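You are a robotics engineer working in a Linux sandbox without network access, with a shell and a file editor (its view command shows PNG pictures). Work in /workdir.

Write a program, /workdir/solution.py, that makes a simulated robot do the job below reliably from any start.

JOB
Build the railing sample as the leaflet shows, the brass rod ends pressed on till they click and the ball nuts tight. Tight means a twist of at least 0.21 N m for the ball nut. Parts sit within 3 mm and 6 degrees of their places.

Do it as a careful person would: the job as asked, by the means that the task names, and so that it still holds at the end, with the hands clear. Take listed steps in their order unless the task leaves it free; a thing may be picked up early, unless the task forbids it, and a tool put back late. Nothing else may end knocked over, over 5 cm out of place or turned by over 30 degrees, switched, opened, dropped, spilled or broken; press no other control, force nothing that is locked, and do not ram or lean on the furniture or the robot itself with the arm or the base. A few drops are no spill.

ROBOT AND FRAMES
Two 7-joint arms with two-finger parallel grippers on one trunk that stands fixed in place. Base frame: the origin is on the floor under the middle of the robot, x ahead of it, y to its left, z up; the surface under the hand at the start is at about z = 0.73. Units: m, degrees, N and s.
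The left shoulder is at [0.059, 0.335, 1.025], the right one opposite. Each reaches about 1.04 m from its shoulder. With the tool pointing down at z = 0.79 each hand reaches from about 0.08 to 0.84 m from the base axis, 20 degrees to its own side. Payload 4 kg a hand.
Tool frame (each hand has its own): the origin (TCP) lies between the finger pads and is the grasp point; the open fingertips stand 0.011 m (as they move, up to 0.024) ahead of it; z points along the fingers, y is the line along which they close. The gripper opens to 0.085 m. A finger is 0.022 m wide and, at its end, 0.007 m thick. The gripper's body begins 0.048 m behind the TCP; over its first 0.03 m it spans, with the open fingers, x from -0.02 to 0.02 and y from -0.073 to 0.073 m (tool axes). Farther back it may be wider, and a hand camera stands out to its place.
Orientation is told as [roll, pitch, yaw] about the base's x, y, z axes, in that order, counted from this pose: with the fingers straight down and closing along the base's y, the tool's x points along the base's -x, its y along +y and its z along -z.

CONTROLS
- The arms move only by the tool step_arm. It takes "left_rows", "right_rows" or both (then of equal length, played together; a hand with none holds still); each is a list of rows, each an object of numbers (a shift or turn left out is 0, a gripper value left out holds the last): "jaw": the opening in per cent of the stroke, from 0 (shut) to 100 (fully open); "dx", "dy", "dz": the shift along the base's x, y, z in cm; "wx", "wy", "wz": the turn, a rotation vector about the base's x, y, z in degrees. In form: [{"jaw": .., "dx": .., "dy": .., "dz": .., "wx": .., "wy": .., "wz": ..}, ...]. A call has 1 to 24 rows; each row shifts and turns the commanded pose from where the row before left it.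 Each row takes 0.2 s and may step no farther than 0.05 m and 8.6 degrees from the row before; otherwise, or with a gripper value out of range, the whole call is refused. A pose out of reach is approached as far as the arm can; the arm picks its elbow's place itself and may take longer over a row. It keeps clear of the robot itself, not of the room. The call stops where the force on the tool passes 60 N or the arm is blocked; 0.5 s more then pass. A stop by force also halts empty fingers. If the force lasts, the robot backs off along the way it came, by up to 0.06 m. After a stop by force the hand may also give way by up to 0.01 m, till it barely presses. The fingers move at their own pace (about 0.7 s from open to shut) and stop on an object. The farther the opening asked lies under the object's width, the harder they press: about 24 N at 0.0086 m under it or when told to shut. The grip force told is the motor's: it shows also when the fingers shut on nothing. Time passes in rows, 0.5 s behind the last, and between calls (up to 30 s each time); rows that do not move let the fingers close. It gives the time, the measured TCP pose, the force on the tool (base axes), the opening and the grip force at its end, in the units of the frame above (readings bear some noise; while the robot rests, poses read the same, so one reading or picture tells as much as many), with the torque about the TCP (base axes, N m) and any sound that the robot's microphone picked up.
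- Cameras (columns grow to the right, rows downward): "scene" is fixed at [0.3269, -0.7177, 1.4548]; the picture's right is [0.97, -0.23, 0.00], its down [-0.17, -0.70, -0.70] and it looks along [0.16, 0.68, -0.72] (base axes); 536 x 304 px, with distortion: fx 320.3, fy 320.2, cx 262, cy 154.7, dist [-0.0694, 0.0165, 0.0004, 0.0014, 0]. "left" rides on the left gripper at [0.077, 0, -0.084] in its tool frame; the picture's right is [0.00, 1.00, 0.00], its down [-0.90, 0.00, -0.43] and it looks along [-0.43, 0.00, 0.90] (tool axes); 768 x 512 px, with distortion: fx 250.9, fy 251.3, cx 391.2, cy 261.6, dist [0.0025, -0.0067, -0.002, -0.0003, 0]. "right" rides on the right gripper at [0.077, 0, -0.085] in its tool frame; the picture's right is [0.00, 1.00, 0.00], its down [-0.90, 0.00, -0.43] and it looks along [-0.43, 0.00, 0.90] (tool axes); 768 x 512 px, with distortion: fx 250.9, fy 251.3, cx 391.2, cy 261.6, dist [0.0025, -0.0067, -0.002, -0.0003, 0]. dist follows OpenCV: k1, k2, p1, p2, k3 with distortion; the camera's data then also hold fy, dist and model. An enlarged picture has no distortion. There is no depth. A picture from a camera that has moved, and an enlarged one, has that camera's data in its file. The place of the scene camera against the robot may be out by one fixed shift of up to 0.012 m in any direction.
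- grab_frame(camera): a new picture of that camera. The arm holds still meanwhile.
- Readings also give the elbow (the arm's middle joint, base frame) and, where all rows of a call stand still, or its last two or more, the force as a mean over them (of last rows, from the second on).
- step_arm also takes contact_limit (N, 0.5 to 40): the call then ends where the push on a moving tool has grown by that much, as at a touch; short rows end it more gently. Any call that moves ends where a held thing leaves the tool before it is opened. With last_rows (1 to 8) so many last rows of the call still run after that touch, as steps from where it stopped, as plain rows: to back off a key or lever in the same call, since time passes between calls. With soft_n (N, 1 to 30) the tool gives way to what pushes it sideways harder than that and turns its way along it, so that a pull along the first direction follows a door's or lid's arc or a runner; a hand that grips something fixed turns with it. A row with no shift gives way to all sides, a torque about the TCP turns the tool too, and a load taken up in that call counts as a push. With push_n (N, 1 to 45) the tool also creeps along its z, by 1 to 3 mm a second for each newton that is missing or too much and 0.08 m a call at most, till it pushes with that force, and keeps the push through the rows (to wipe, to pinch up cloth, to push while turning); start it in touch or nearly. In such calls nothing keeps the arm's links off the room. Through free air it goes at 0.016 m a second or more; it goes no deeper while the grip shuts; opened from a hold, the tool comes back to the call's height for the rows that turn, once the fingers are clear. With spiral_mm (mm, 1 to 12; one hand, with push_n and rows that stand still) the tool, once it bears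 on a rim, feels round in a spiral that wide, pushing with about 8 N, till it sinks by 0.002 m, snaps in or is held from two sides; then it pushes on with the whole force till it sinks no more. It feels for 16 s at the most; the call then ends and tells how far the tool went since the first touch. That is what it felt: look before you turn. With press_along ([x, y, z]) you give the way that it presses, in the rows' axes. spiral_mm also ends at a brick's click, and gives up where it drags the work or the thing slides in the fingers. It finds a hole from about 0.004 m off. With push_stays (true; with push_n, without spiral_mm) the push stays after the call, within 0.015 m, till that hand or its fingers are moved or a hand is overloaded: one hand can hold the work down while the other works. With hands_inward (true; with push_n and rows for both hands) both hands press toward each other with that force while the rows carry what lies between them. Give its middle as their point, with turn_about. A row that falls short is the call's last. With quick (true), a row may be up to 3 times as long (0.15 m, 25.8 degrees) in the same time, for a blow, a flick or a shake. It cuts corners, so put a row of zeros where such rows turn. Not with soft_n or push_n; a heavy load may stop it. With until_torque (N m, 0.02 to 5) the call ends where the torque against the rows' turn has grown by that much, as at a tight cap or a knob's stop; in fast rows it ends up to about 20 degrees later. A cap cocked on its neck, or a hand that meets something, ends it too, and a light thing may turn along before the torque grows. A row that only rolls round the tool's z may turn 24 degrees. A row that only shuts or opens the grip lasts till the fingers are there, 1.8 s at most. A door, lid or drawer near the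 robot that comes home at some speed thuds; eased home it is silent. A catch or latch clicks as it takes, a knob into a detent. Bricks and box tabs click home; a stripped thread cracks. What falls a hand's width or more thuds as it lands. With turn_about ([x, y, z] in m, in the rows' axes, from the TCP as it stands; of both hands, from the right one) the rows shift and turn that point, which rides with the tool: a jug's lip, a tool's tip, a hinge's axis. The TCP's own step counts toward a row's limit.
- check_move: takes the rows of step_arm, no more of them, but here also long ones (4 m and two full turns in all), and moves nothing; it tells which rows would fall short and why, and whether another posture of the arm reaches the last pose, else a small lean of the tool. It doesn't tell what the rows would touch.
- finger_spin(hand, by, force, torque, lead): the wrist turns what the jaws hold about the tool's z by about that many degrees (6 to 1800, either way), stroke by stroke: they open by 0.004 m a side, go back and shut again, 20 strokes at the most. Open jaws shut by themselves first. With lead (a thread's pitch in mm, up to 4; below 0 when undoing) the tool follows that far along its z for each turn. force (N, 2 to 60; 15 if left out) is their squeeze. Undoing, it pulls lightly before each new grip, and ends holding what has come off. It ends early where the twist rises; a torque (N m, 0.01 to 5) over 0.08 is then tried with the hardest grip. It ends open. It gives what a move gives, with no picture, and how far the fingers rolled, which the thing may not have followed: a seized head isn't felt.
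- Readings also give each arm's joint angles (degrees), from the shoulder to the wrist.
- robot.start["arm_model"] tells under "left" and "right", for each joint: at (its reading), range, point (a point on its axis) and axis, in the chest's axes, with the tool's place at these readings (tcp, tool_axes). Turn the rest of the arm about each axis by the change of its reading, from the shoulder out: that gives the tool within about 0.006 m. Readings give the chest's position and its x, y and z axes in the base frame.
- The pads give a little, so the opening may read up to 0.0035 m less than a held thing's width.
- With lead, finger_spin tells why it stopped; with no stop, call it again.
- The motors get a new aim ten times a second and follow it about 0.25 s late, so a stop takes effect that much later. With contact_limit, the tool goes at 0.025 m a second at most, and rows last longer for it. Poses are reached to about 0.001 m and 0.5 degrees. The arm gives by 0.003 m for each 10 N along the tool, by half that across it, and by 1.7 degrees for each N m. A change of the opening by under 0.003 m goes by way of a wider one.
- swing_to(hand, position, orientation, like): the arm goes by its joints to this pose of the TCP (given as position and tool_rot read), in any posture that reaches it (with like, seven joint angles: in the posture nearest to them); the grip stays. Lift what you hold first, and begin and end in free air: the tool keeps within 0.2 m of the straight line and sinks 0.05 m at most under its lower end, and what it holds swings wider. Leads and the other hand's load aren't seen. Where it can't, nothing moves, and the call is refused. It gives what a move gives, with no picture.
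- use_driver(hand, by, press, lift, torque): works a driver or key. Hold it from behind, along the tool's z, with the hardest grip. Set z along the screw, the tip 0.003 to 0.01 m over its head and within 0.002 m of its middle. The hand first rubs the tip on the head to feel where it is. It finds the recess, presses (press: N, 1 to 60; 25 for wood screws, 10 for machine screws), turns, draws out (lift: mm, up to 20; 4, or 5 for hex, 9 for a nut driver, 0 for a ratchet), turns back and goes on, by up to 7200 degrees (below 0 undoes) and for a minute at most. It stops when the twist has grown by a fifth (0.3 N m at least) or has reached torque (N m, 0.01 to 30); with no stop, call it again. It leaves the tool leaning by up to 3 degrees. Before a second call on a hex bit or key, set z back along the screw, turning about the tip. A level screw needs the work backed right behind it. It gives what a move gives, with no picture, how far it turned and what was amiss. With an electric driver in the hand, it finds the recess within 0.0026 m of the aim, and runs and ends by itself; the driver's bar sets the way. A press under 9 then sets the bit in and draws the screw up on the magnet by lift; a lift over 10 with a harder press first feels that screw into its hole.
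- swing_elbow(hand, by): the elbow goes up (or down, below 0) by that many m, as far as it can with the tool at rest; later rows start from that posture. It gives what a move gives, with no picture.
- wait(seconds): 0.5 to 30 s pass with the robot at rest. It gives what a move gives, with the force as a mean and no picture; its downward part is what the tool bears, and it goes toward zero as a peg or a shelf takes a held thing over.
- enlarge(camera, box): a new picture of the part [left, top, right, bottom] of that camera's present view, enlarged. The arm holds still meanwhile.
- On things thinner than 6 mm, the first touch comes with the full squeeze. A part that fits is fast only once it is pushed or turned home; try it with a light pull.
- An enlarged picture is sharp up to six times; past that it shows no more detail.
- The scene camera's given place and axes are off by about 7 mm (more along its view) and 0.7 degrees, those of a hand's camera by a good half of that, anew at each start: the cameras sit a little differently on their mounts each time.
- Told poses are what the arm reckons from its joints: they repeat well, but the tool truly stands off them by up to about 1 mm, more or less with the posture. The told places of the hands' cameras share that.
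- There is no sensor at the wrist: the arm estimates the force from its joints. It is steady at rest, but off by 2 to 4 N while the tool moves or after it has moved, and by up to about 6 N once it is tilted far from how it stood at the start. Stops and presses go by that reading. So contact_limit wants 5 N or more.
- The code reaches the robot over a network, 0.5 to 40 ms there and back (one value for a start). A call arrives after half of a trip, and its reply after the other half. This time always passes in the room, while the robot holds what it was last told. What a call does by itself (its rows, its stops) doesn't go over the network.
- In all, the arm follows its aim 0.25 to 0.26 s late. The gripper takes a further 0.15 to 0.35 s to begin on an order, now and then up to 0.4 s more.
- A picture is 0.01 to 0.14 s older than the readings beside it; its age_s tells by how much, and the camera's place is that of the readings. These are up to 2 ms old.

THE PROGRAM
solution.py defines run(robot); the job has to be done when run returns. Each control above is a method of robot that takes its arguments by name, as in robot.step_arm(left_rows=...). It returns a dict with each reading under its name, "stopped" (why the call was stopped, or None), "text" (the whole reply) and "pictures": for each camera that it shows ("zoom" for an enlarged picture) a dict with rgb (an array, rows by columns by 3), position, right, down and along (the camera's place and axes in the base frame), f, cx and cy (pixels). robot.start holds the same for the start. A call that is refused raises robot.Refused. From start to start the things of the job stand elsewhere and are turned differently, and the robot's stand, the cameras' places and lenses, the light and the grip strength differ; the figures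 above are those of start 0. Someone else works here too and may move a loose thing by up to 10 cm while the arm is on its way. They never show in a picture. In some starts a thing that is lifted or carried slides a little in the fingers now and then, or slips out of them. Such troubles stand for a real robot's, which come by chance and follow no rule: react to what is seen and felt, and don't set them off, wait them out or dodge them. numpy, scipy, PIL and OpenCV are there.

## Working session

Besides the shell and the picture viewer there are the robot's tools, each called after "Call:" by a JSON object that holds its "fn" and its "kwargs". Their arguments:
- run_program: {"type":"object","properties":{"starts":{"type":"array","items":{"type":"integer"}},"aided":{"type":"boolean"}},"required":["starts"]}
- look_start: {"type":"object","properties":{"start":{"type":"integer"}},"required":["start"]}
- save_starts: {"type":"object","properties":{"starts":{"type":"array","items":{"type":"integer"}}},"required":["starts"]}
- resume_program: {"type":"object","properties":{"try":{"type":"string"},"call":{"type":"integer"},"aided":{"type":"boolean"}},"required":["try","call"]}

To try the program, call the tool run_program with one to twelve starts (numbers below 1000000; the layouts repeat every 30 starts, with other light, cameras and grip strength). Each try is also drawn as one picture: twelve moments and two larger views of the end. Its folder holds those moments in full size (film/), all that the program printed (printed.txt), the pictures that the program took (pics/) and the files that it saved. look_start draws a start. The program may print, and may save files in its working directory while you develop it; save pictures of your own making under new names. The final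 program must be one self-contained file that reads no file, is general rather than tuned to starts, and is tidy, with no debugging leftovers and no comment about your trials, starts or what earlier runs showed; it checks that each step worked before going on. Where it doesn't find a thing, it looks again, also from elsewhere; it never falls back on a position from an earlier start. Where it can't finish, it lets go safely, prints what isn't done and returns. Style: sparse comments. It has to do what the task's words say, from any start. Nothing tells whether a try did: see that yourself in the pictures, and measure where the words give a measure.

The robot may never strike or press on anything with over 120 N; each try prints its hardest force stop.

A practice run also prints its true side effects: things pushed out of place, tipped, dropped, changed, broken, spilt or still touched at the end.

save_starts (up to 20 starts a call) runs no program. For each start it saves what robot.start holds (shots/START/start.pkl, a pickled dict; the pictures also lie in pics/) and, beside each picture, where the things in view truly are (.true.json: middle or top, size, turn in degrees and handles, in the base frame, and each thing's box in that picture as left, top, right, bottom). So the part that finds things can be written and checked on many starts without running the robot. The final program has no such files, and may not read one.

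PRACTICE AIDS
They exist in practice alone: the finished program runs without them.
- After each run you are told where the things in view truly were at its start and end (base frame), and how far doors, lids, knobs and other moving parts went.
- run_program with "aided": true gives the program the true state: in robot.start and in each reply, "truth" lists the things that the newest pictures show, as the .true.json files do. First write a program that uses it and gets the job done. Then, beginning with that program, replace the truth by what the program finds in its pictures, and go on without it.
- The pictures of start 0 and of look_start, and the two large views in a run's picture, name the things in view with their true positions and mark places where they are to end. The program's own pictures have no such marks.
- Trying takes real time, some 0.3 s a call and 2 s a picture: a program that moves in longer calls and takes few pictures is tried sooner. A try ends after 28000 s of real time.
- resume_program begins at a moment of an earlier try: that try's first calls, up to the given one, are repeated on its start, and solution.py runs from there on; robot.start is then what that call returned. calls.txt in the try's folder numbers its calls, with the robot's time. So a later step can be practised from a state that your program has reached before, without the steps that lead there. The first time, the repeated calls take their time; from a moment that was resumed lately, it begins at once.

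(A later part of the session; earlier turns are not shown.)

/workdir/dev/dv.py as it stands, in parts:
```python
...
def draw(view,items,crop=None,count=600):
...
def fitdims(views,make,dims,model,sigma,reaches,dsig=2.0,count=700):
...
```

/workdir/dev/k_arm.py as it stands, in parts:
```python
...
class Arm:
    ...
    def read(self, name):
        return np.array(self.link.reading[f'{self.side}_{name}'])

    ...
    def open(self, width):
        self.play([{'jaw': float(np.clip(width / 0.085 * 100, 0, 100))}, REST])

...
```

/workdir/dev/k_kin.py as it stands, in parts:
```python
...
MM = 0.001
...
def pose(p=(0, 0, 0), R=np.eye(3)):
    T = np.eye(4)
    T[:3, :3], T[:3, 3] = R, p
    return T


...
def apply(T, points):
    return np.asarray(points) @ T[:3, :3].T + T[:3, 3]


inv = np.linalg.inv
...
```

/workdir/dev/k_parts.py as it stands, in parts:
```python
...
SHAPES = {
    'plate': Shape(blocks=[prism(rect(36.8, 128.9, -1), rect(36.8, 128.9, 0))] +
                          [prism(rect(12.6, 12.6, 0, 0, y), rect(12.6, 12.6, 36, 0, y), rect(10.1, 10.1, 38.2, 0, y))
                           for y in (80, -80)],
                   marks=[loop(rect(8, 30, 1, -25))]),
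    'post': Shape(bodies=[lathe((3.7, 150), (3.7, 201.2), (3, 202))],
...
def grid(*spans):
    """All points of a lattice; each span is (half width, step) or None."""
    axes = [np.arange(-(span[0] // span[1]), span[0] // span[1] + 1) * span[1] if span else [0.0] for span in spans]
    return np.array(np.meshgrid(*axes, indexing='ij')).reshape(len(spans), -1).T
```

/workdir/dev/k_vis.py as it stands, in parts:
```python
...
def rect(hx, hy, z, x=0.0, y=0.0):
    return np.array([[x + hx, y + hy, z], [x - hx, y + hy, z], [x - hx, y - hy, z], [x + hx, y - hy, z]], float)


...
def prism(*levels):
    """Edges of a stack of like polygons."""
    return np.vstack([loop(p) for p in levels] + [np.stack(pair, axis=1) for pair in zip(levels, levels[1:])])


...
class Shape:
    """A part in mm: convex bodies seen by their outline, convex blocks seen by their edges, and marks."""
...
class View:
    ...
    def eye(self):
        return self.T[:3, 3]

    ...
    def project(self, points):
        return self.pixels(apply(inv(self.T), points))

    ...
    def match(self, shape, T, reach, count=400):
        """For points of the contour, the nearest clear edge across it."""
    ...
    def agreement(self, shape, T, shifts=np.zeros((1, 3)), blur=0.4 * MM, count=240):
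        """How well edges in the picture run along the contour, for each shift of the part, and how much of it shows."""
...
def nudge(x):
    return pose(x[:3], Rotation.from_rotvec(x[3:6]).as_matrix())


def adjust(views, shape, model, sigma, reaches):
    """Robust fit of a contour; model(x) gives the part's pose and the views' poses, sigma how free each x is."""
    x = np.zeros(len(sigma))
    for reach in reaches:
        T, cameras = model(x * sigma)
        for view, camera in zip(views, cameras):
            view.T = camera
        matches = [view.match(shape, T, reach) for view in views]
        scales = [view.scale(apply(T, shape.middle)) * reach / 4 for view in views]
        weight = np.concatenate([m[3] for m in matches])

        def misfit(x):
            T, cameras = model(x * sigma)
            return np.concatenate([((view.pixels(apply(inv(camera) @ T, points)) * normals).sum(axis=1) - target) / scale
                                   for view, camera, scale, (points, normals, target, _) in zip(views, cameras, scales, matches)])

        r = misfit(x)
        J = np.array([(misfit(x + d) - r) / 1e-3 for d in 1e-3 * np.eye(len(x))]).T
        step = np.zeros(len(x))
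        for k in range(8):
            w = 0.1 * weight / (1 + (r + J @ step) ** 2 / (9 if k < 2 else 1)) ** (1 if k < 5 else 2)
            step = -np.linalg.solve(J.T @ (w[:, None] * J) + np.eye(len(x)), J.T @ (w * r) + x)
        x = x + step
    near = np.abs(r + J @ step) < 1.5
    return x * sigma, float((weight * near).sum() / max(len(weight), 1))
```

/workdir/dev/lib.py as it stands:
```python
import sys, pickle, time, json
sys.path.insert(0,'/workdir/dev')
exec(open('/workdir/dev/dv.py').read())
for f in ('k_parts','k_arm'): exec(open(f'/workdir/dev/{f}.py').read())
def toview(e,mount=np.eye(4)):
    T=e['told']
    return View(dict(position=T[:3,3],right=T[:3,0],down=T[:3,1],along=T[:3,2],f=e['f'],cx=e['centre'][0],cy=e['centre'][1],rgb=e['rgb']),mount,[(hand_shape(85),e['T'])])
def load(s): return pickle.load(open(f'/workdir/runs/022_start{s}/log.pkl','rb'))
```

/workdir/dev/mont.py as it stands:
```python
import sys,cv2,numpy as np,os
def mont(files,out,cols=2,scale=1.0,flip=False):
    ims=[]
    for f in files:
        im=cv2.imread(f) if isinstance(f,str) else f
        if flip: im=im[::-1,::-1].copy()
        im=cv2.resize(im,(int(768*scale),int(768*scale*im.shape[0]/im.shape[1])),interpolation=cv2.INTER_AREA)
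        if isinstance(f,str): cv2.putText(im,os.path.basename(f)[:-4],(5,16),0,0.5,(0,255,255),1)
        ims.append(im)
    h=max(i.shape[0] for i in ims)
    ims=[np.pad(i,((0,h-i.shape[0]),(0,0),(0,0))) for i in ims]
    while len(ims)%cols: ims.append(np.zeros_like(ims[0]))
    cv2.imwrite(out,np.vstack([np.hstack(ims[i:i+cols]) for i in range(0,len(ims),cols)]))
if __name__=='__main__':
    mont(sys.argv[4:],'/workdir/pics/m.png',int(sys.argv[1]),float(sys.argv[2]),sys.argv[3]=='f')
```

View /workdir/pics/m.png

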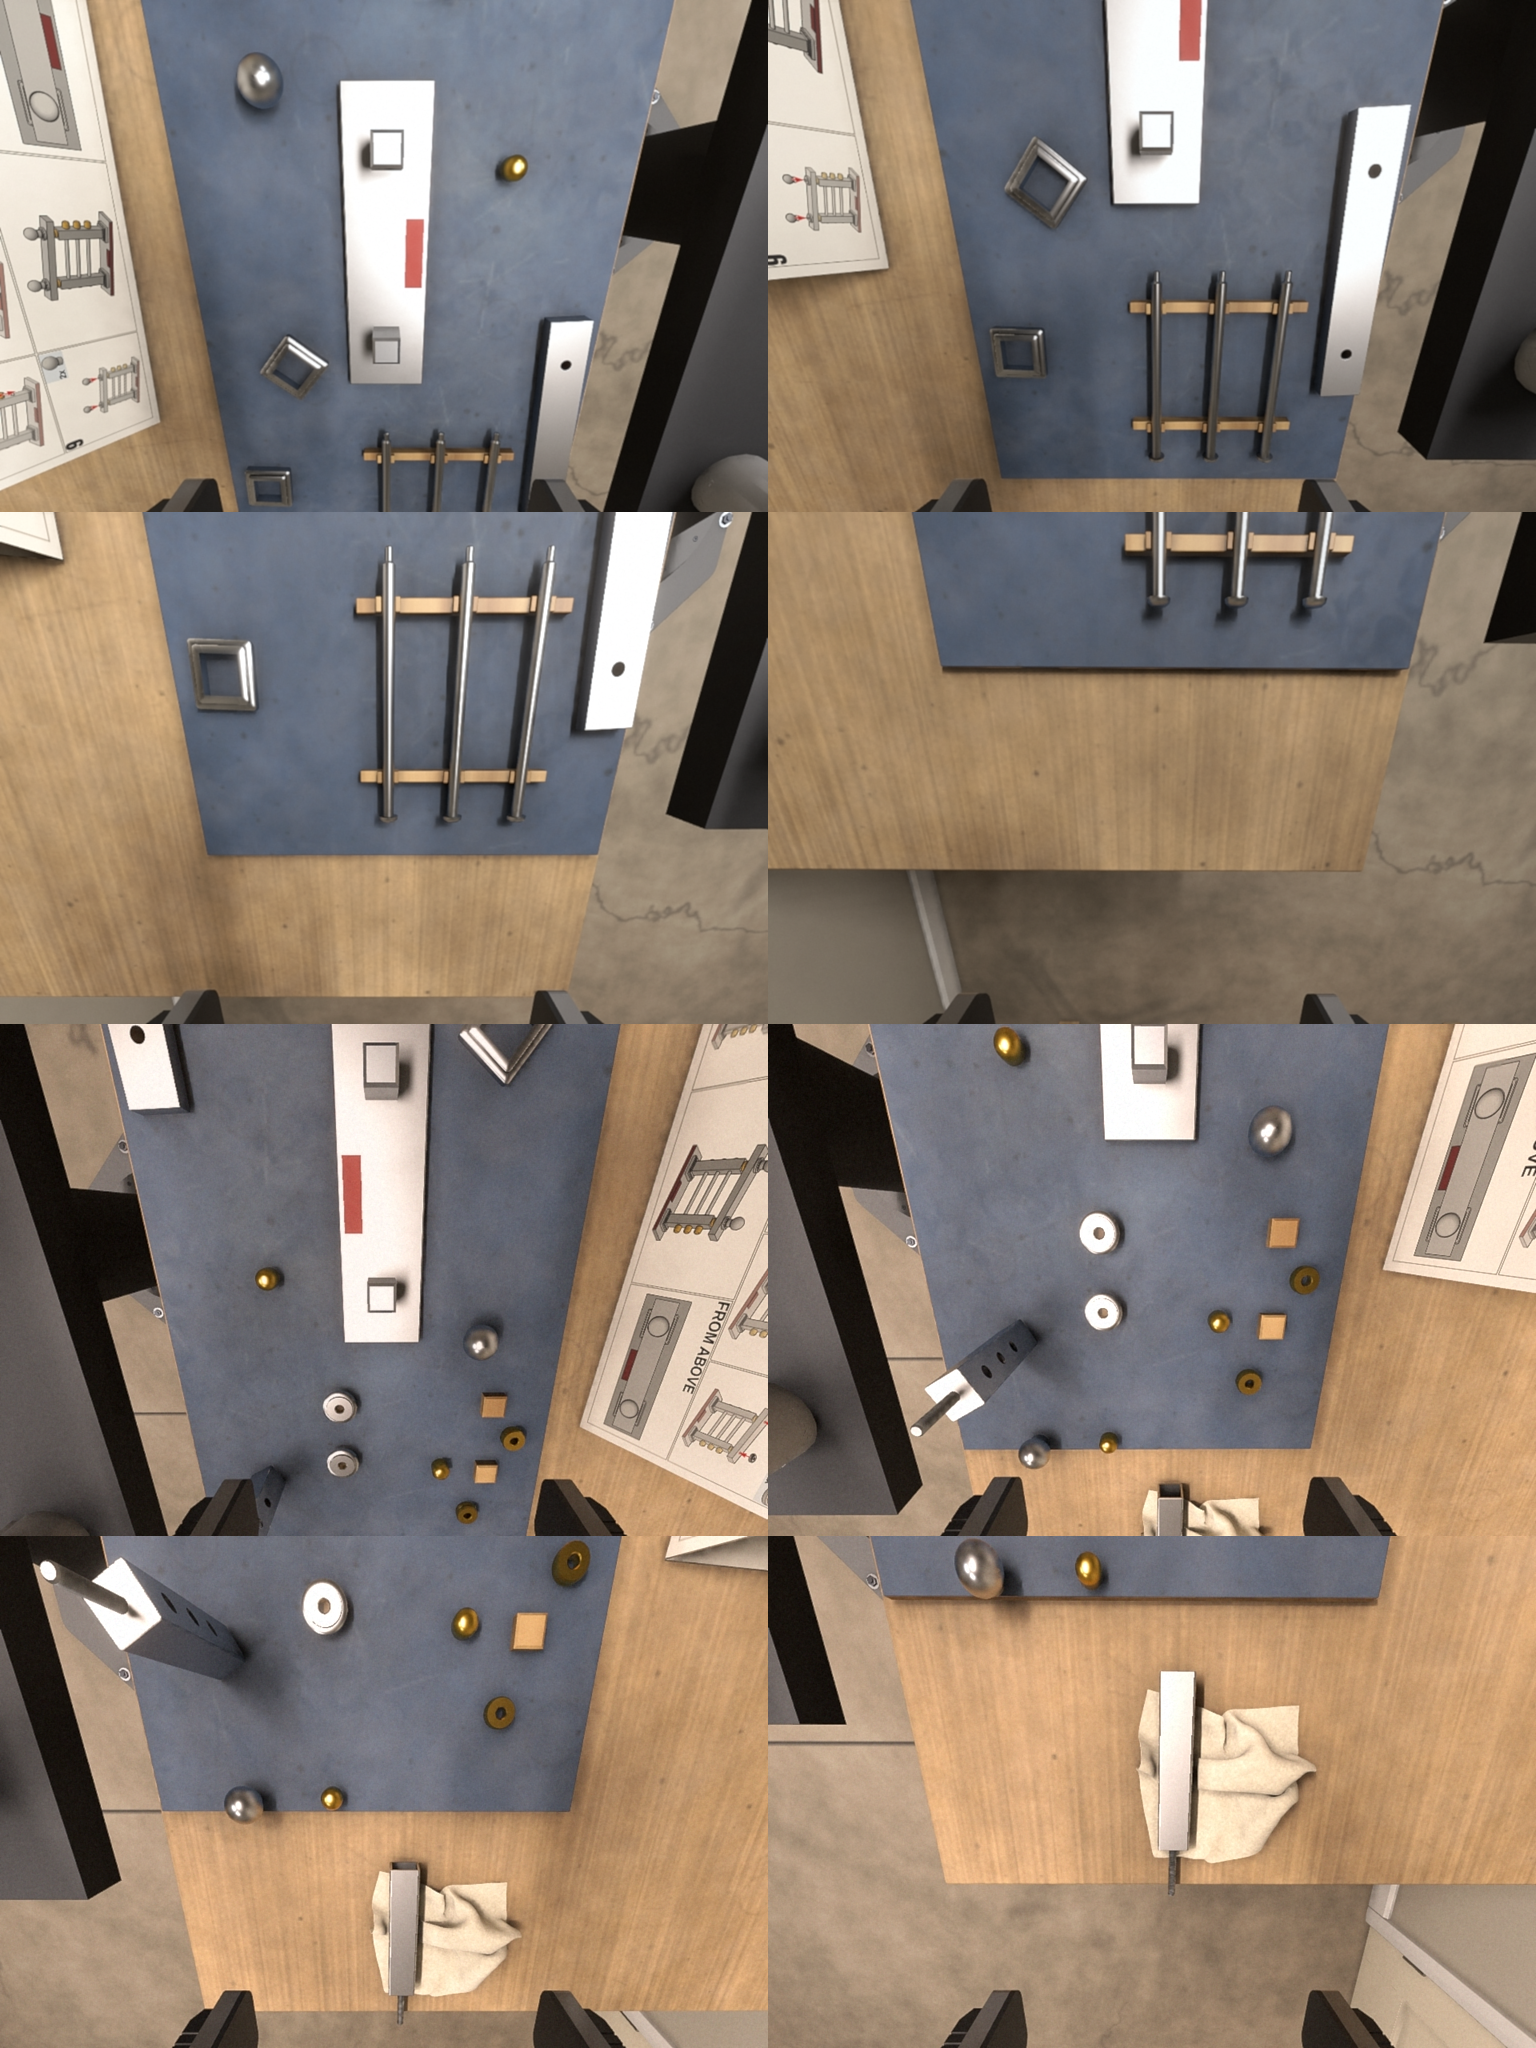

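```bash
cd /workdir; cat > dev/t_cal2.py <<'E'
exec(open('/workdir/dev/lib.py').read())
out={}
for s in range(10):
    d=load(s); P=d['P']; res={}
    for side in ('left','right'):
        V=[toview(e) for e in d['log'] if e['side']==side and e['tag'][:3]=='cal']
        t0=time.process_time()
        # rough: per view shift search
        g=grid((20,1.5),(20,1.5),None)*MM
        pp=[]
        for v in V:
            sc,sh=v.agreement(SHAPES['plate'],pose(P),g,1*MM); pp.append(g[sc.argmax()])
        P1=P+np.mean(pp,axis=0)
        def model(x): return pose(P1)@nudge(x[6:]),[v.told@nudge(x) for v in V]
        sig=np.r_[[4*MM]*3,[0.01]*3,[5*MM]*2,2*MM,2e-3,2e-3,0.02]
        x,q=adjust(V,SHAPES['plate'],model,sig,np.array([8,6,5,4,3,2,1.5,1,1])*MM)
        T=model(x)[0]
        print(s,side,len(V),'mount',(x[:3]/MM).round(2),np.degrees(x[3:6]).round(2),'P',(T[:3,3]/MM).round(2),np.degrees(x[9:]).round(2),'q',round(q,2),'t',round(time.process_time()-t0,1),'spread',np.round(np.ptp(pp,axis=0)[:2]/MM))
        res[side]=(nudge(x),T)
    out[s]=res
pickle.dump(out,open('/workdir/dev/cal.pkl','wb'))
E
python3 dev/t_cal2.py
python3 - <<'E'
exec(open('/workdir/dev/lib.py').read())
for s in range(10):
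    d=load(s); P=d['P']; print(s,P.round(3))
    print('   ','; '.join(f"{t['name'].split()[-1]} {t['centre'][0]-P[0]:.2f},{t['centre'][1]-P[1]:.2f}"+(f" z{t['foot_top_z'][0]} t{t['tilt']}" if t['tilt'] or t['foot_top_z'][0]!=.742 else '') for t in d['log'][0]['truth'] if t['name'].split()[-1] not in('rod','washer') or (t['foot_top_z'][0] not in (.749,.75))))
E
```

```text
0 left 4 mount [0. 0. 0.] [0. 0. 0.] P [410.25  -9.13 754.  ] [0. 0. 0.] q 0.0 t 0.1 spread [0. 0.]
0 right 4 mount [0. 0. 0.] [0. 0. 0.] P [410.25  -9.13 754.  ] [0. 0. 0.] q 0.0 t 0.1 spread [0. 0.]
1 left 4 mount [0. 0. 0.] [0. 0. 0.] P [507.61  40.23 754.  ] [0. 0. 0.] q 0.0 t 0.1 spread [0. 0.]
1 right 4 mount [0. 0. 0.] [0. 0. 0.] P [507.61  40.23 754.  ] [0. 0. 0.] q 0.0 t 0.1 spread [0. 0.]
2 left 4 mount [0. 0. 0.] [0. 0. 0.] P [556.57  -9.9  754.  ] [0. 0. 0.] q 0.0 t 0.1 spread [0. 0.]
2 right 4 mount [0. 0. 0.] [0. 0. 0.] P [556.57  -9.9  754.  ] [0. 0. 0.] q 0.0 t 0.1 spread [0. 0.]
3 left 4 mount [0. 0. 0.] [0. 0. 0.] P [463.19  38.08 754.  ] [0. 0. 0.] q 0.0 t 0.1 spread [0. 0.]
3 right 4 mount [0. 0. 0.] [0. 0. 0.] P [463.19  38.08 754.  ] [0. 0. 0.] q 0.0 t 0.1 spread [0. 0.]
4 left 4 mount [0. 0. 0.] [0. 0. 0.] P [408.81 -14.88 754.  ] [0. 0. 0.] q 0.0 t 0.1 spread [0. 0.]
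4 right 4 mount [0. 0. 0.] [0. 0. 0.] P [408.81 -14.88 754.  ] [0. 0. 0.] q 0.0 t 0.1 spread [0. 0.]
5 left 4 mount [0. 0. 0.] [0. 0. 0.] P [506.19  89.45 754.  ] [0. 0. 0.] q 0.0 t 0.1 spread [0. 0.]
5 right 4 mount [0. 0. 0.] [0. 0. 0.] P [506.19  89.45 754.  ] [0. 0. 0.] q 0.0 t 0.1 spread [0. 0.]
6 left 4 mount [0. 0. 0.] [0. 0. 0.] P [553.64  38.31 754.  ] [0. 0. 0.] q 0.0 t 0.1 spread [0. 0.]
6 right 4 mount [0. 0. 0.] [0. 0. 0.] P [553.64  38.31 754.  ] [0. 0. 0.] q 0.0 t 0.1 spread [0. 0.]
7 left 4 mount [0. 0. 0.] [0. 0. 0.] P [509.29  38.72 754.  ] [0. 0. 0.] q 0.0 t 0.1 spread [0. 0.]
7 right 4 mount [0. 0. 0.] [0. 0. 0.] P [509.29  38.72 754.  ] [0. 0. 0.] q 0.0 t 0.1 spread [0. 0.]
8 left 4 mount [0. 0. 0.] [0. 0. 0.] P [407.65  42.59 754.  ] [0. 0. 0.] q 0.0 t 0.1 spread [0. 0.]
8 right 4 mount [0. 0. 0.] [0. 0. 0.] P [407.65  42.59 754.  ] [0. 0. 0.] q 0.0 t 0.1 spread [0. 0.]
9 left 4 mount [-0.05 -0.99 -1.96] [-0.35 -0.01  0.01] P [528.86 -88.79 753.75] [0.02 0.03 0.11] q 0.23 t 0.6 spread [6. 4.]
9 right 4 mount [0. 0. 0.] [0. 0. 0.] P [ 504.77 -113.47  754.  ] [0. 0. 0.] q 0.0 t 0.1 spread [0. 0.]
0 [0.43  0.01  0.754]
    post -0.08,-0.04; cover 0.10,0.12; neck -0.15,-0.39; post 0.10,0.01; cover 0.12,0.37; neck -0.20,-0.08; handrail -0.14,-0.00; nut 0.16,-0.15; nut 0.03,-0.32; end -0.14,-0.23; end 0.18,-0.31
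1 [0.527 0.06  0.754]
    post 0.01,-0.38; cover 0.09,0.22; neck 0.08,-0.08; post -0.13,-0.32; cover 0.11,0.34; neck 0.14,0.04; handrail -0.17,-0.01; nut 0.17,-0.03; nut 0.14,-0.12; end -0.16,-0.37; end 0.16,-0.23
2 [0.576 0.01  0.754]
    post 0.16,-0.10; cover 0.13,0.39; neck 0.12,0.03; post 0.08,-0.27; cover 0.12,0.17; neck -0.18,-0.39; handrail -0.14,0.00; nut 0.15,-0.39; nut -0.05,-0.38; end 0.12,-0.05; end 0.01,-0.30
3 [0.483 0.058 0.754]
    post 0.02,-0.58 z0.731 t91; cover 0.09,0.12; neck 0.14,-0.24; post -0.14,-0.30; cover 0.13,0.27; neck 0.10,-0.34; handrail -0.19,0.19; nut 0.09,-0.12; nut -0.13,-0.42; end 0.06,-0.28; end -0.05,-0.41
4 [0.428 0.005 0.754]
    post -0.05,-0.40; cover 0.11,0.03; neck -0.20,-0.20; post 0.01,-0.33; cover 0.10,0.12; neck 0.08,-0.07; handrail -0.13,0.04; nut -0.19,-0.25; nut 0.28,-0.31 z0.717 t77; end 0.01,-0.42; end 0.04,-0.24
5 [0.526 0.109 0.754]
    post 0.22,-0.27 z0.73 t0; cover 0.18,0.34; neck 0.09,-0.33; post 0.18,-0.36; cover 0.14,0.22; neck 0.16,-0.03; handrail -0.12,0.04; nut -0.05,-0.40; nut -0.16,-0.37; end 0.02,-0.41; end -0.09,-0.30
6 [0.573 0.058 0.754]
    post -0.10,-0.29; cover 0.12,0.11; neck 0.08,-0.27; post 0.12,-0.13; cover 0.10,0.26; neck 0.13,-0.39; handrail -0.11,-0.05; nut 0.09,-0.03; nut 0.18,-0.32; end -0.20,-0.37; end -0.20,-0.17
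7 [0.529 0.058 0.754]
    post -0.11,-0.21; cover -0.16,0.12; neck -0.18,-0.19; post 0.11,-0.39; cover 0.15,0.36; neck 0.01,-0.32; handrail 0.10,0.00; nut 0.20,-0.29 z0.73 t0; nut -0.19,-0.31; end -0.07,-0.06; end 0.17,-0.19
8 [0.427 0.062 0.754]
    post -0.20,-0.26; cover 0.10,0.31; neck 0.11,0.06; post 0.12,-0.12; cover 0.09,0.40; neck -0.15,-0.19; handrail -0.14,-0.00; nut 0.09,-0.38; nut -0.20,-0.34; end -0.07,0.06; end -0.19,-0.20
9 [ 0.524 -0.094  0.754]
    post -0.09,-0.38; cover 0.20,0.32 z0.73 t16; neck 0.16,-0.32; post 0.12,-0.11; cover 0.14,0.01; neck -0.07,-0.14; handrail -0.14,0.00; nut -0.15,-0.36; nut 0.03,-0.30; end -0.09,0.01; end -0.19,-0.30
```

```bash
cd /workdir; sed -i 's/return ~((a > 0) \& (b > 0)).any(axis=1) \& (enter < leave)/return ~((a > 0) \& (b > 0)).any(axis=1) \& (0 < enter) \& (enter < leave)/' dev/k_vis.py; python3 dev/t_cal2.py; python3 dev/mont.py 3 0.68 n shots/{0,1,2,3,4,5,6,7,8,9}/pics/000_scene.png
```

```text
0 left 4 mount [ 0.06 -1.55 -3.55] [-0.04  0.18  0.19] P [427.3   10.82 753.34] [0.02 0.08 0.34] q 0.68 t 0.5 spread [4. 4.]
0 right 4 mount [ 2.48 -1.39 -3.63] [-0.07 -0.28 -0.06] P [426.82   9.55 753.17] [-0.02  0.07 -0.06] q 0.8 t 0.5 spread [3. 4.]
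1 left 4 mount [ 0.08 -0.51  0.54] [-0.19 -0.05 -0.13] P [528.87  60.25 754.29] [-0.02  0.01  0.03] q 0.76 t 0.4 spread [2. 2.]
1 right 4 mount [ 1.49 -0.46 -4.09] [-0.14 -0.11 -0.22] P [528.31  60.1  753.1 ] [-0.08 -0.06 -0.02] q 0.86 t 0.4 spread [2. 2.]
2 left 4 mount [ 1.61 -2.23 -2.26] [-0.18 -0.18  0.19] P [577.7   11.78 753.73] [ 0.07  0.03 -0.37] q 0.78 t 0.4 spread [3. 4.]
2 right 4 mount [0.55 1.08 2.88] [-0.36 -0.22  0.  ] P [576.81  10.62 754.52] [ 0.    0.04 -0.01] q 0.74 t 0.4 spread [8. 9.]
3 left 4 mount [ 3.1  -2.75  3.29] [ 0.41 -0.24 -0.14] P [478.32  60.09 755.01] [0.   0.02 0.04] q 0.85 t 0.4 spread [9. 6.]
3 right 4 mount [-4.32  0.58 -5.43] [0.22 0.25 0.08] P [478.41  60.03 752.74] [ 0.01 -0.   -0.11] q 0.85 t 0.4 spread [4. 6.]
4 left 4 mount [ 3.18 -3.43  0.7 ] [-0.22  0.05  0.13] P [427.52   9.86 754.55] [0.01 0.04 0.07] q 0.82 t 0.4 spread [8. 8.]
4 right 4 mount [-1.98  2.93 -1.08] [-0.58  0.04  0.23] P [428.37   8.67 753.39] [-0.04  0.03 -0.07] q 0.74 t 0.4 spread [12. 12.]
5 left 4 mount [-1.16 -0.31 11.93] [-0.02  0.23  0.18] P [527.96 109.66 756.78] [-0.06  0.    0.24] q 0.72 t 0.5 spread [ 4. 14.]
5 right 4 mount [ 0.54 -1.24  6.31] [-0.38 -0.21  0.01] P [527.59 109.77 755.16] [-0.01 -0.02 -0.4 ] q 0.78 t 0.4 spread [ 4. 10.]
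6 left 4 mount [-0.12  1.47 -0.56] [-0.23 -0.32  0.04] P [577.71  60.13 753.7 ] [-0.01  0.04 -0.06] q 0.82 t 0.5 spread [6. 4.]
6 right 4 mount [-0.05  0.78  4.51] [-0.25  0.09  0.03] P [577.75  59.88 753.35] [-0.03  0.04 -0.03] q 0.81 t 0.5 spread [6. 8.]
7 left 4 mount [0.2  0.51 5.32] [0.13 0.01 0.26] P [529.    59.59 755.12] [-0.05  0.02  0.61] q 0.73 t 0.5 spread [3. 6.]
7 right 4 mount [-1.68  2.6   0.57] [-0.14 -0.15 -0.04] P [528.77  59.83 753.94] [-0.01  0.02  0.21] q 0.78 t 0.5 spread [6. 6.]
8 left 4 mount [-1.01  0.14  3.99] [ 0.27 -0.16  0.06] P [427.32  60.49 754.85] [ 0.02  0.06 -0.31] q 0.75 t 0.5 spread [3. 3.]
8 right 4 mount [-1.29  2.22  1.63] [ 0.28 -0.02  0.31] P [428.    60.13 754.2 ] [ 0.04  0.02 -0.  ] q 0.8 t 0.5 spread [2. 2.]
9 left 4 mount [ 2.59  1.58 -9.27] [-0.44 -0.3   0.07] P [528.59 -90.34 751.65] [-0.05  0.    0.02] q 0.79 t 0.5 spread [6. 4.]
9 right 4 mount [ 5.36 -2.62 -5.3 ] [ 0.   -0.23 -0.08] P [528.12 -90.76 753.06] [-0.06 -0.02  0.2 ] q 0.8 t 0.5 spread [8. 9.]
```

View /workdir/pics/m.png

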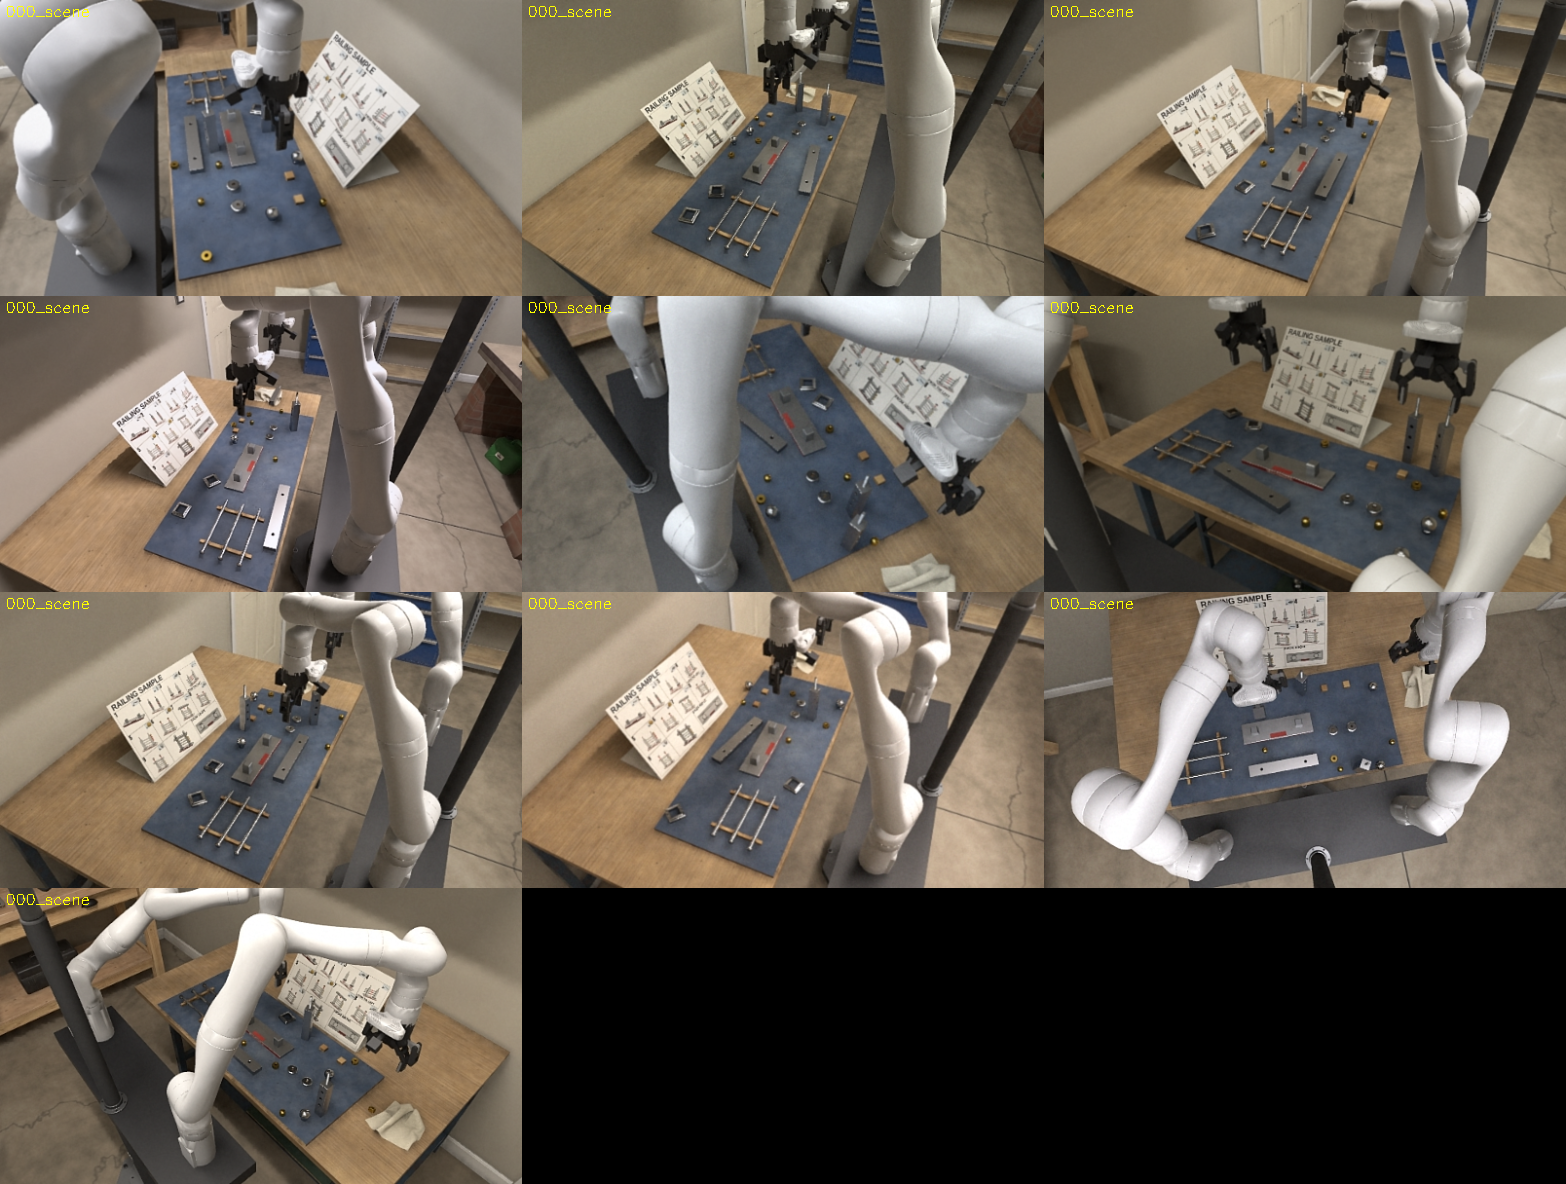

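```bash
cd /workdir; python3 - <<'E'
exec(open('/workdir/dev/lib.py').read())
out={}
for s in range(10):
    d=load(s); P=d['P']; res={}
    for side in ('left','right'):
        V=[toview(e) for e in d['log'] if e['side']==side and e['tag'] in ('cal0','cal1','cal2','cal3','sur0','sur1')]
        g=grid((20,1.5),(20,1.5),None)*MM
        P1=P+np.mean([g[v.agreement(SHAPES['plate'],pose(P),g,1*MM)[0].argmax()] for v in V[:4]],axis=0)
        def model(x): return pose(P1)@nudge(x[6:]),[v.told@nudge(x) for v in V]
        sig=np.r_[4*MM,4*MM,7*MM,[0.007]*3,[5*MM]*2,0.2*MM,1e-3,1e-3,0.02]
        x,q=adjust(V,SHAPES['plate'],model,sig,np.array([8,6,5,4,3,2,1.5,1,1])*MM)
        T=model(x)[0]
        print(s,side,len(V),'mount',(x[:3]/MM).round(2),np.degrees(x[3:6]).round(2),'P',(T[:3,3]/MM).round(2),np.degrees(x[9:]).round(2),'q',round(q,2))
        res[side]=(nudge(x),T)
    out[s]=res
pickle.dump(out,open('/workdir/dev/cal.pkl','wb'))
for s in range(10):
    st=pickle.load(open(f'/workdir/shots/{s}/start.pkl','rb'))
    names=set()
    for c in ('scene','left','right'):
        for t in json.load(open(f'/workdir/shots/{s}/pics/000_{c}.true.json')):
            if isinstance(t,dict) and t['name'].split()[-1] not in 'post cover neck washer handrail rod nut end'.split(): names.add(str({k:v for k,v in t.items() if k!='box'}))
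    print(s,np.round(st['chest position'],3),names)
E
```

```text
0 left 6 mount [ 0.56 -2.25 -4.11] [-0.19  0.08  0.36] P [427.4   10.84 754.  ] [-0.01  0.02  0.08] q 0.67
0 right 6 mount [ 1.67 -1.32 -4.19] [-0.11 -0.16 -0.01] P [426.82   9.53 754.  ] [-0.01  0.03 -0.09] q 0.8
1 left 6 mount [-0.04 -0.79  0.69] [-0.23 -0.03 -0.14] P [528.89  60.23 754.  ] [-0.02  0.    0.06] q 0.81
1 right 6 mount [ 1.02  0.47 -4.89] [-0.06 -0.02 -0.26] P [528.3   60.09 753.99] [-0.02 -0.01  0.05] q 0.86
2 left 6 mount [ 0.18 -1.61 -2.46] [-0.1   0.17 -0.26] P [577.71  11.76 754.  ] [0.01 0.01 0.17] q 0.77
2 right 6 mount [0.   0.44 3.44] [-0.42 -0.12 -0.04] P [576.83  10.64 754.  ] [0.   0.02 0.03] q 0.76
3 left 6 mount [ 2.7  -3.43  4.07] [ 0.36 -0.19 -0.07] P [478.35  60.15 754.  ] [-0.01  0.    0.01] q 0.84
3 right 6 mount [-4.4   1.25 -6.58] [ 0.23  0.29 -0.01] P [478.4   60.01 753.99] [ 0.    0.   -0.02] q 0.88
4 left 6 mount [ 3.39 -3.24  1.17] [-0.15  0.01  0.17] P [427.52   9.91 754.  ] [-0.01  0.02  0.03] q 0.83
4 right 6 mount [-2.35  3.47 -1.58] [-0.54  0.11  0.21] P [428.36   8.65 753.99] [-0.01  0.01 -0.04] q 0.73
5 left 6 mount [-0.9  -1.03 14.43] [0.06 0.13 0.49] P [528.   109.66 754.01] [-0.03  0.   -0.07] q 0.74
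5 right 6 mount [-0.12 -1.39  7.08] [-0.35 -0.02 -0.33] P [527.61 109.79 754.02] [-0.    0.   -0.03] q 0.81
6 left 6 mount [-0.36  1.74 -0.82] [-0.21 -0.28  0.09] P [577.73  60.13 754.  ] [-0.    0.02 -0.08] q 0.85
6 right 6 mount [-0.15  0.9   4.08] [-0.26  0.11  0.03] P [577.74  59.88 753.96] [-0.    0.02 -0.04] q 0.82
7 left 6 mount [0.56 0.1  6.42] [ 0.15 -0.18  0.89] P [529.04  59.63 754.  ] [-0.01  0.   -0.06] q 0.73
7 right 6 mount [-1.48  3.09  0.43] [-0.07 -0.25  0.27] P [528.78  59.83 754.  ] [ 0.    0.01 -0.13] q 0.79
8 left 6 mount [-0.8  -0.17  4.77] [ 0.28 -0.12 -0.31] P [427.3   60.51 754.  ] [0.01 0.02 0.04] q 0.75
8 right 6 mount [-1.49  2.51  1.74] [ 0.34 -0.    0.42] P [427.99  60.08 754.  ] [ 0.01  0.02 -0.12] q 0.82
9 left 6 mount [  2.7    2.56 -11.37] [-0.44 -0.32  0.09] P [528.59 -90.3  753.99] [-0.02  0.   -0.01] q 0.79
9 right 6 mount [ 5.48 -1.18 -5.98] [ 0.17 -0.31  0.2 ] P [528.09 -90.82 754.  ] [-0.01 -0.   -0.09] q 0.78
0 [-0.    -0.     1.025] set()
1 [-0.    -0.     1.025] set()
2 [-0.    -0.     1.025] set()
3 [0.    0.    1.025] set()
4 [0.    0.    1.025] set()
5 [-0.    -0.     1.025] set()
6 [-0.     0.     1.025] set()
7 [0.    0.    1.025] set()
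8 [-0.    -0.     1.025] set()
9 [ 0.    -0.     1.025] set()
```

```bash
cd /workdir; python3 - <<'E'
exec(open('/workdir/dev/lib.py').read())
cal=pickle.load(open('/workdir/dev/cal.pkl','rb'))
ims=[]
for s,side in ((1,'left'),(5,'left'),(9,'left'),(4,'right')):
    e=[e for e in load(s)['log'] if e['tag']=='fingers' and e['side']==side][0]
    v=toview(e,cal[s][side][0]); v.blockers=[]
    S=Shape(blocks=[prism(rect(11,3.5,11,0,y*46),rect(11,3.5,-26.5,0,y*46)) for y in (1,-1)])
    ims.append(draw(v,[(S,e['T'])],count=200))
mont(ims,'/workdir/pics/m.png',2,1.0)
E
```

```text
(no output)
```

View /workdir/pics/m.png

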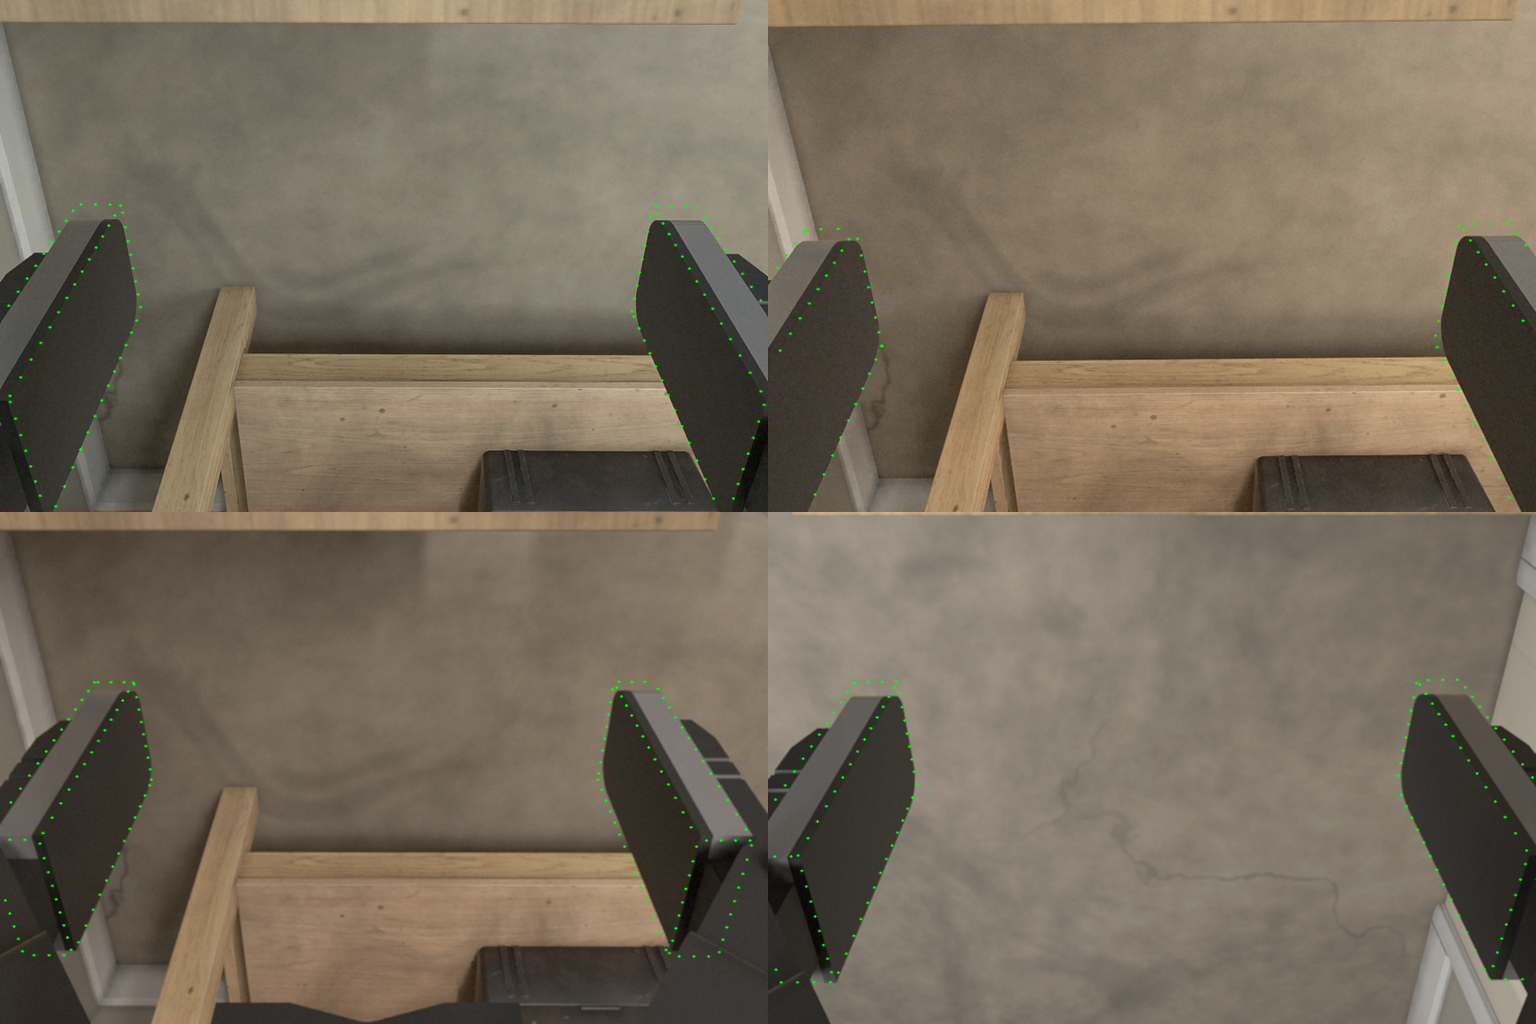

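```bash
cd /workdir; python3 - <<'E'
s=open('dev/k_vis.py').read()
i=s.index('def adjust(')
s=s[:i]+'''def adjust(sights, model, sigma, reaches):
    """Robust fit of contours: sights pairs views with shapes, model(x) gives their poses, sigma how free each x is."""
    x = np.zeros(len(sigma))
    for reach in reaches:
        matches = [(view, view.scale(apply(T, shape.middle)) * reach / 4, *view.match(shape, T, reach))
                   for (view, shape), T in zip(sights, model(x * sigma))]
        weight = np.concatenate([match[-1] for match in matches])

        def misfit(x):
            return np.concatenate([((view.project(apply(T, points)) * normals).sum(axis=1) - target) / scale
                                   for (view, scale, points, normals, target, _), T in zip(matches, model(x * sigma))])

        r = misfit(x)
        J = np.array([(misfit(x + d) - r) / 1e-3 for d in 1e-3 * np.eye(len(x))]).T
        step = np.zeros(len(x))
        for k in range(8):
            w = 0.1 * weight / (1 + (r + J @ step) ** 2 / (9 if k < 2 else 1)) ** (1 if k < 5 else 2)
            step = -np.linalg.solve(J.T @ (w[:, None] * J) + np.eye(len(x)), J.T @ (w * r) + x)
        x = x + step
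    near = np.abs(r + J @ step) < 1.5
    return x * sigma, float((weight * near).sum() / max(len(weight), 1))


def fit(views, shape, T, pivot, free, reaches):
    """Fits a part's pose; free tells how far it may shift (mm) along and turn (degrees) about the pivot's axes."""
    rest = inv(pivot) @ T
    sigma = np.r_[np.multiply(free[:3], MM), np.radians(free[3:])]
    x, _ = adjust([(view, shape) for view in views], lambda x: [pivot @ nudge(x) @ rest] * len(views), sigma, np.multiply(reaches, MM))
    return pivot @ nudge(x) @ rest


def support(views, shape, T):
    """How well the pictures bear a pose out, from 0 to 1."""
    scores, shares = np.array([np.r_[view.agreement(shape, T)] for view in views]).T
    return float(scores @ shares / (shares.sum() + 0.1))
'''
open('dev/k_vis.py','w').write(s)
E
cat > dev/t_fing.py <<'E'
exec(open('/workdir/dev/lib.py').read())
cal=pickle.load(open('/workdir/dev/cal.pkl','rb'))
def pads(hw=11,tip=11,r=4,y0=42.5,y1=49.5,x0=0,back=-26):
    a=np.linspace(0,np.pi/2,6)
    half=np.r_[np.c_[hw-r+r*np.cos(a),tip-r+r*np.sin(a)],[[hw,back]]]
    prof=np.r_[half,half*[-1,1]]
    return Shape(bodies=[np.array([[x+x0,s*y,z] for x,z in prof for y in (y0,y1)]) for s in (1,-1)])
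V=[];Ts=[];ops=[]
for s in range(10):
    for side in ('left','right'):
        e=[e for e in load(s)['log'] if e['tag']=='fingers' and e['side']==side][0]
        v=toview(e,cal[s][side][0]); v.blockers=[]; V.append(v); Ts.append(e['T']); ops.append(e['op'])
print(ops)
C0=[v.T.copy() for v in V]
def model(x): return [T@pose(x[3*i:3*i+3]) for i,T in enumerate(Ts)],C0
x,dims,q=fitdims(V,pads,dict(hw=11,tip=11,r=4,y0=42.5,y1=49.5,x0=0,back=-26),model,np.ones(60)*0.5*MM,np.array([3,2,1.5,1,.7,.5,.4])*MM,count=300)
print(dims,q); print((x.reshape(-1,3)/MM).round(2).T)
S=pads(**dims); T,_=model(x)
mont([draw(V[k],[(S,T[k])],count=200) for k in (2,10)],'/workdir/pics/m.png',2,1.0)
E
python3 dev/t_fing.py
```

```text
[0.0851, 0.0851, 0.0853, 0.0853, 0.0852, 0.0852, 0.0852, 0.0852, 0.0853, 0.0853, 0.0853, 0.0853, 0.0852, 0.0852, 0.0851, 0.0851, 0.0851, 0.0851, 0.0853, 0.0853]
{'hw': 10.84, 'tip': 10.5, 'r': 4.79, 'y0': 42.4, 'y1': 49.04, 'x0': 0.6, 'back': -26.71} 0.8734297156333923
[[ 0.27 -0.12 -0.44  0.32 -0.56 -0.05  0.97 -0.57 -0.19 -0.71 -0.   -0.66 -0.47  0.5   1.25 -0.02  0.94  0.2   0.07 -0.71]
 [ 0.62 -0.69 -0.04 -0.09  0.72 -0.44  0.04  0.37  0.27  0.22  0.3   0.21  0.17 -0.56 -0.09  0.67  0.78  0.78  0.47 -0.85]
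 [-0.44 -0.49 -0.2  -0.28  0.06  0.7  -0.06  0.06 -0.87  0.06  0.27  0.27 -0.35  0.08  1.21  0.13 -0.2  -0.22  0.28 -0.08]]
```

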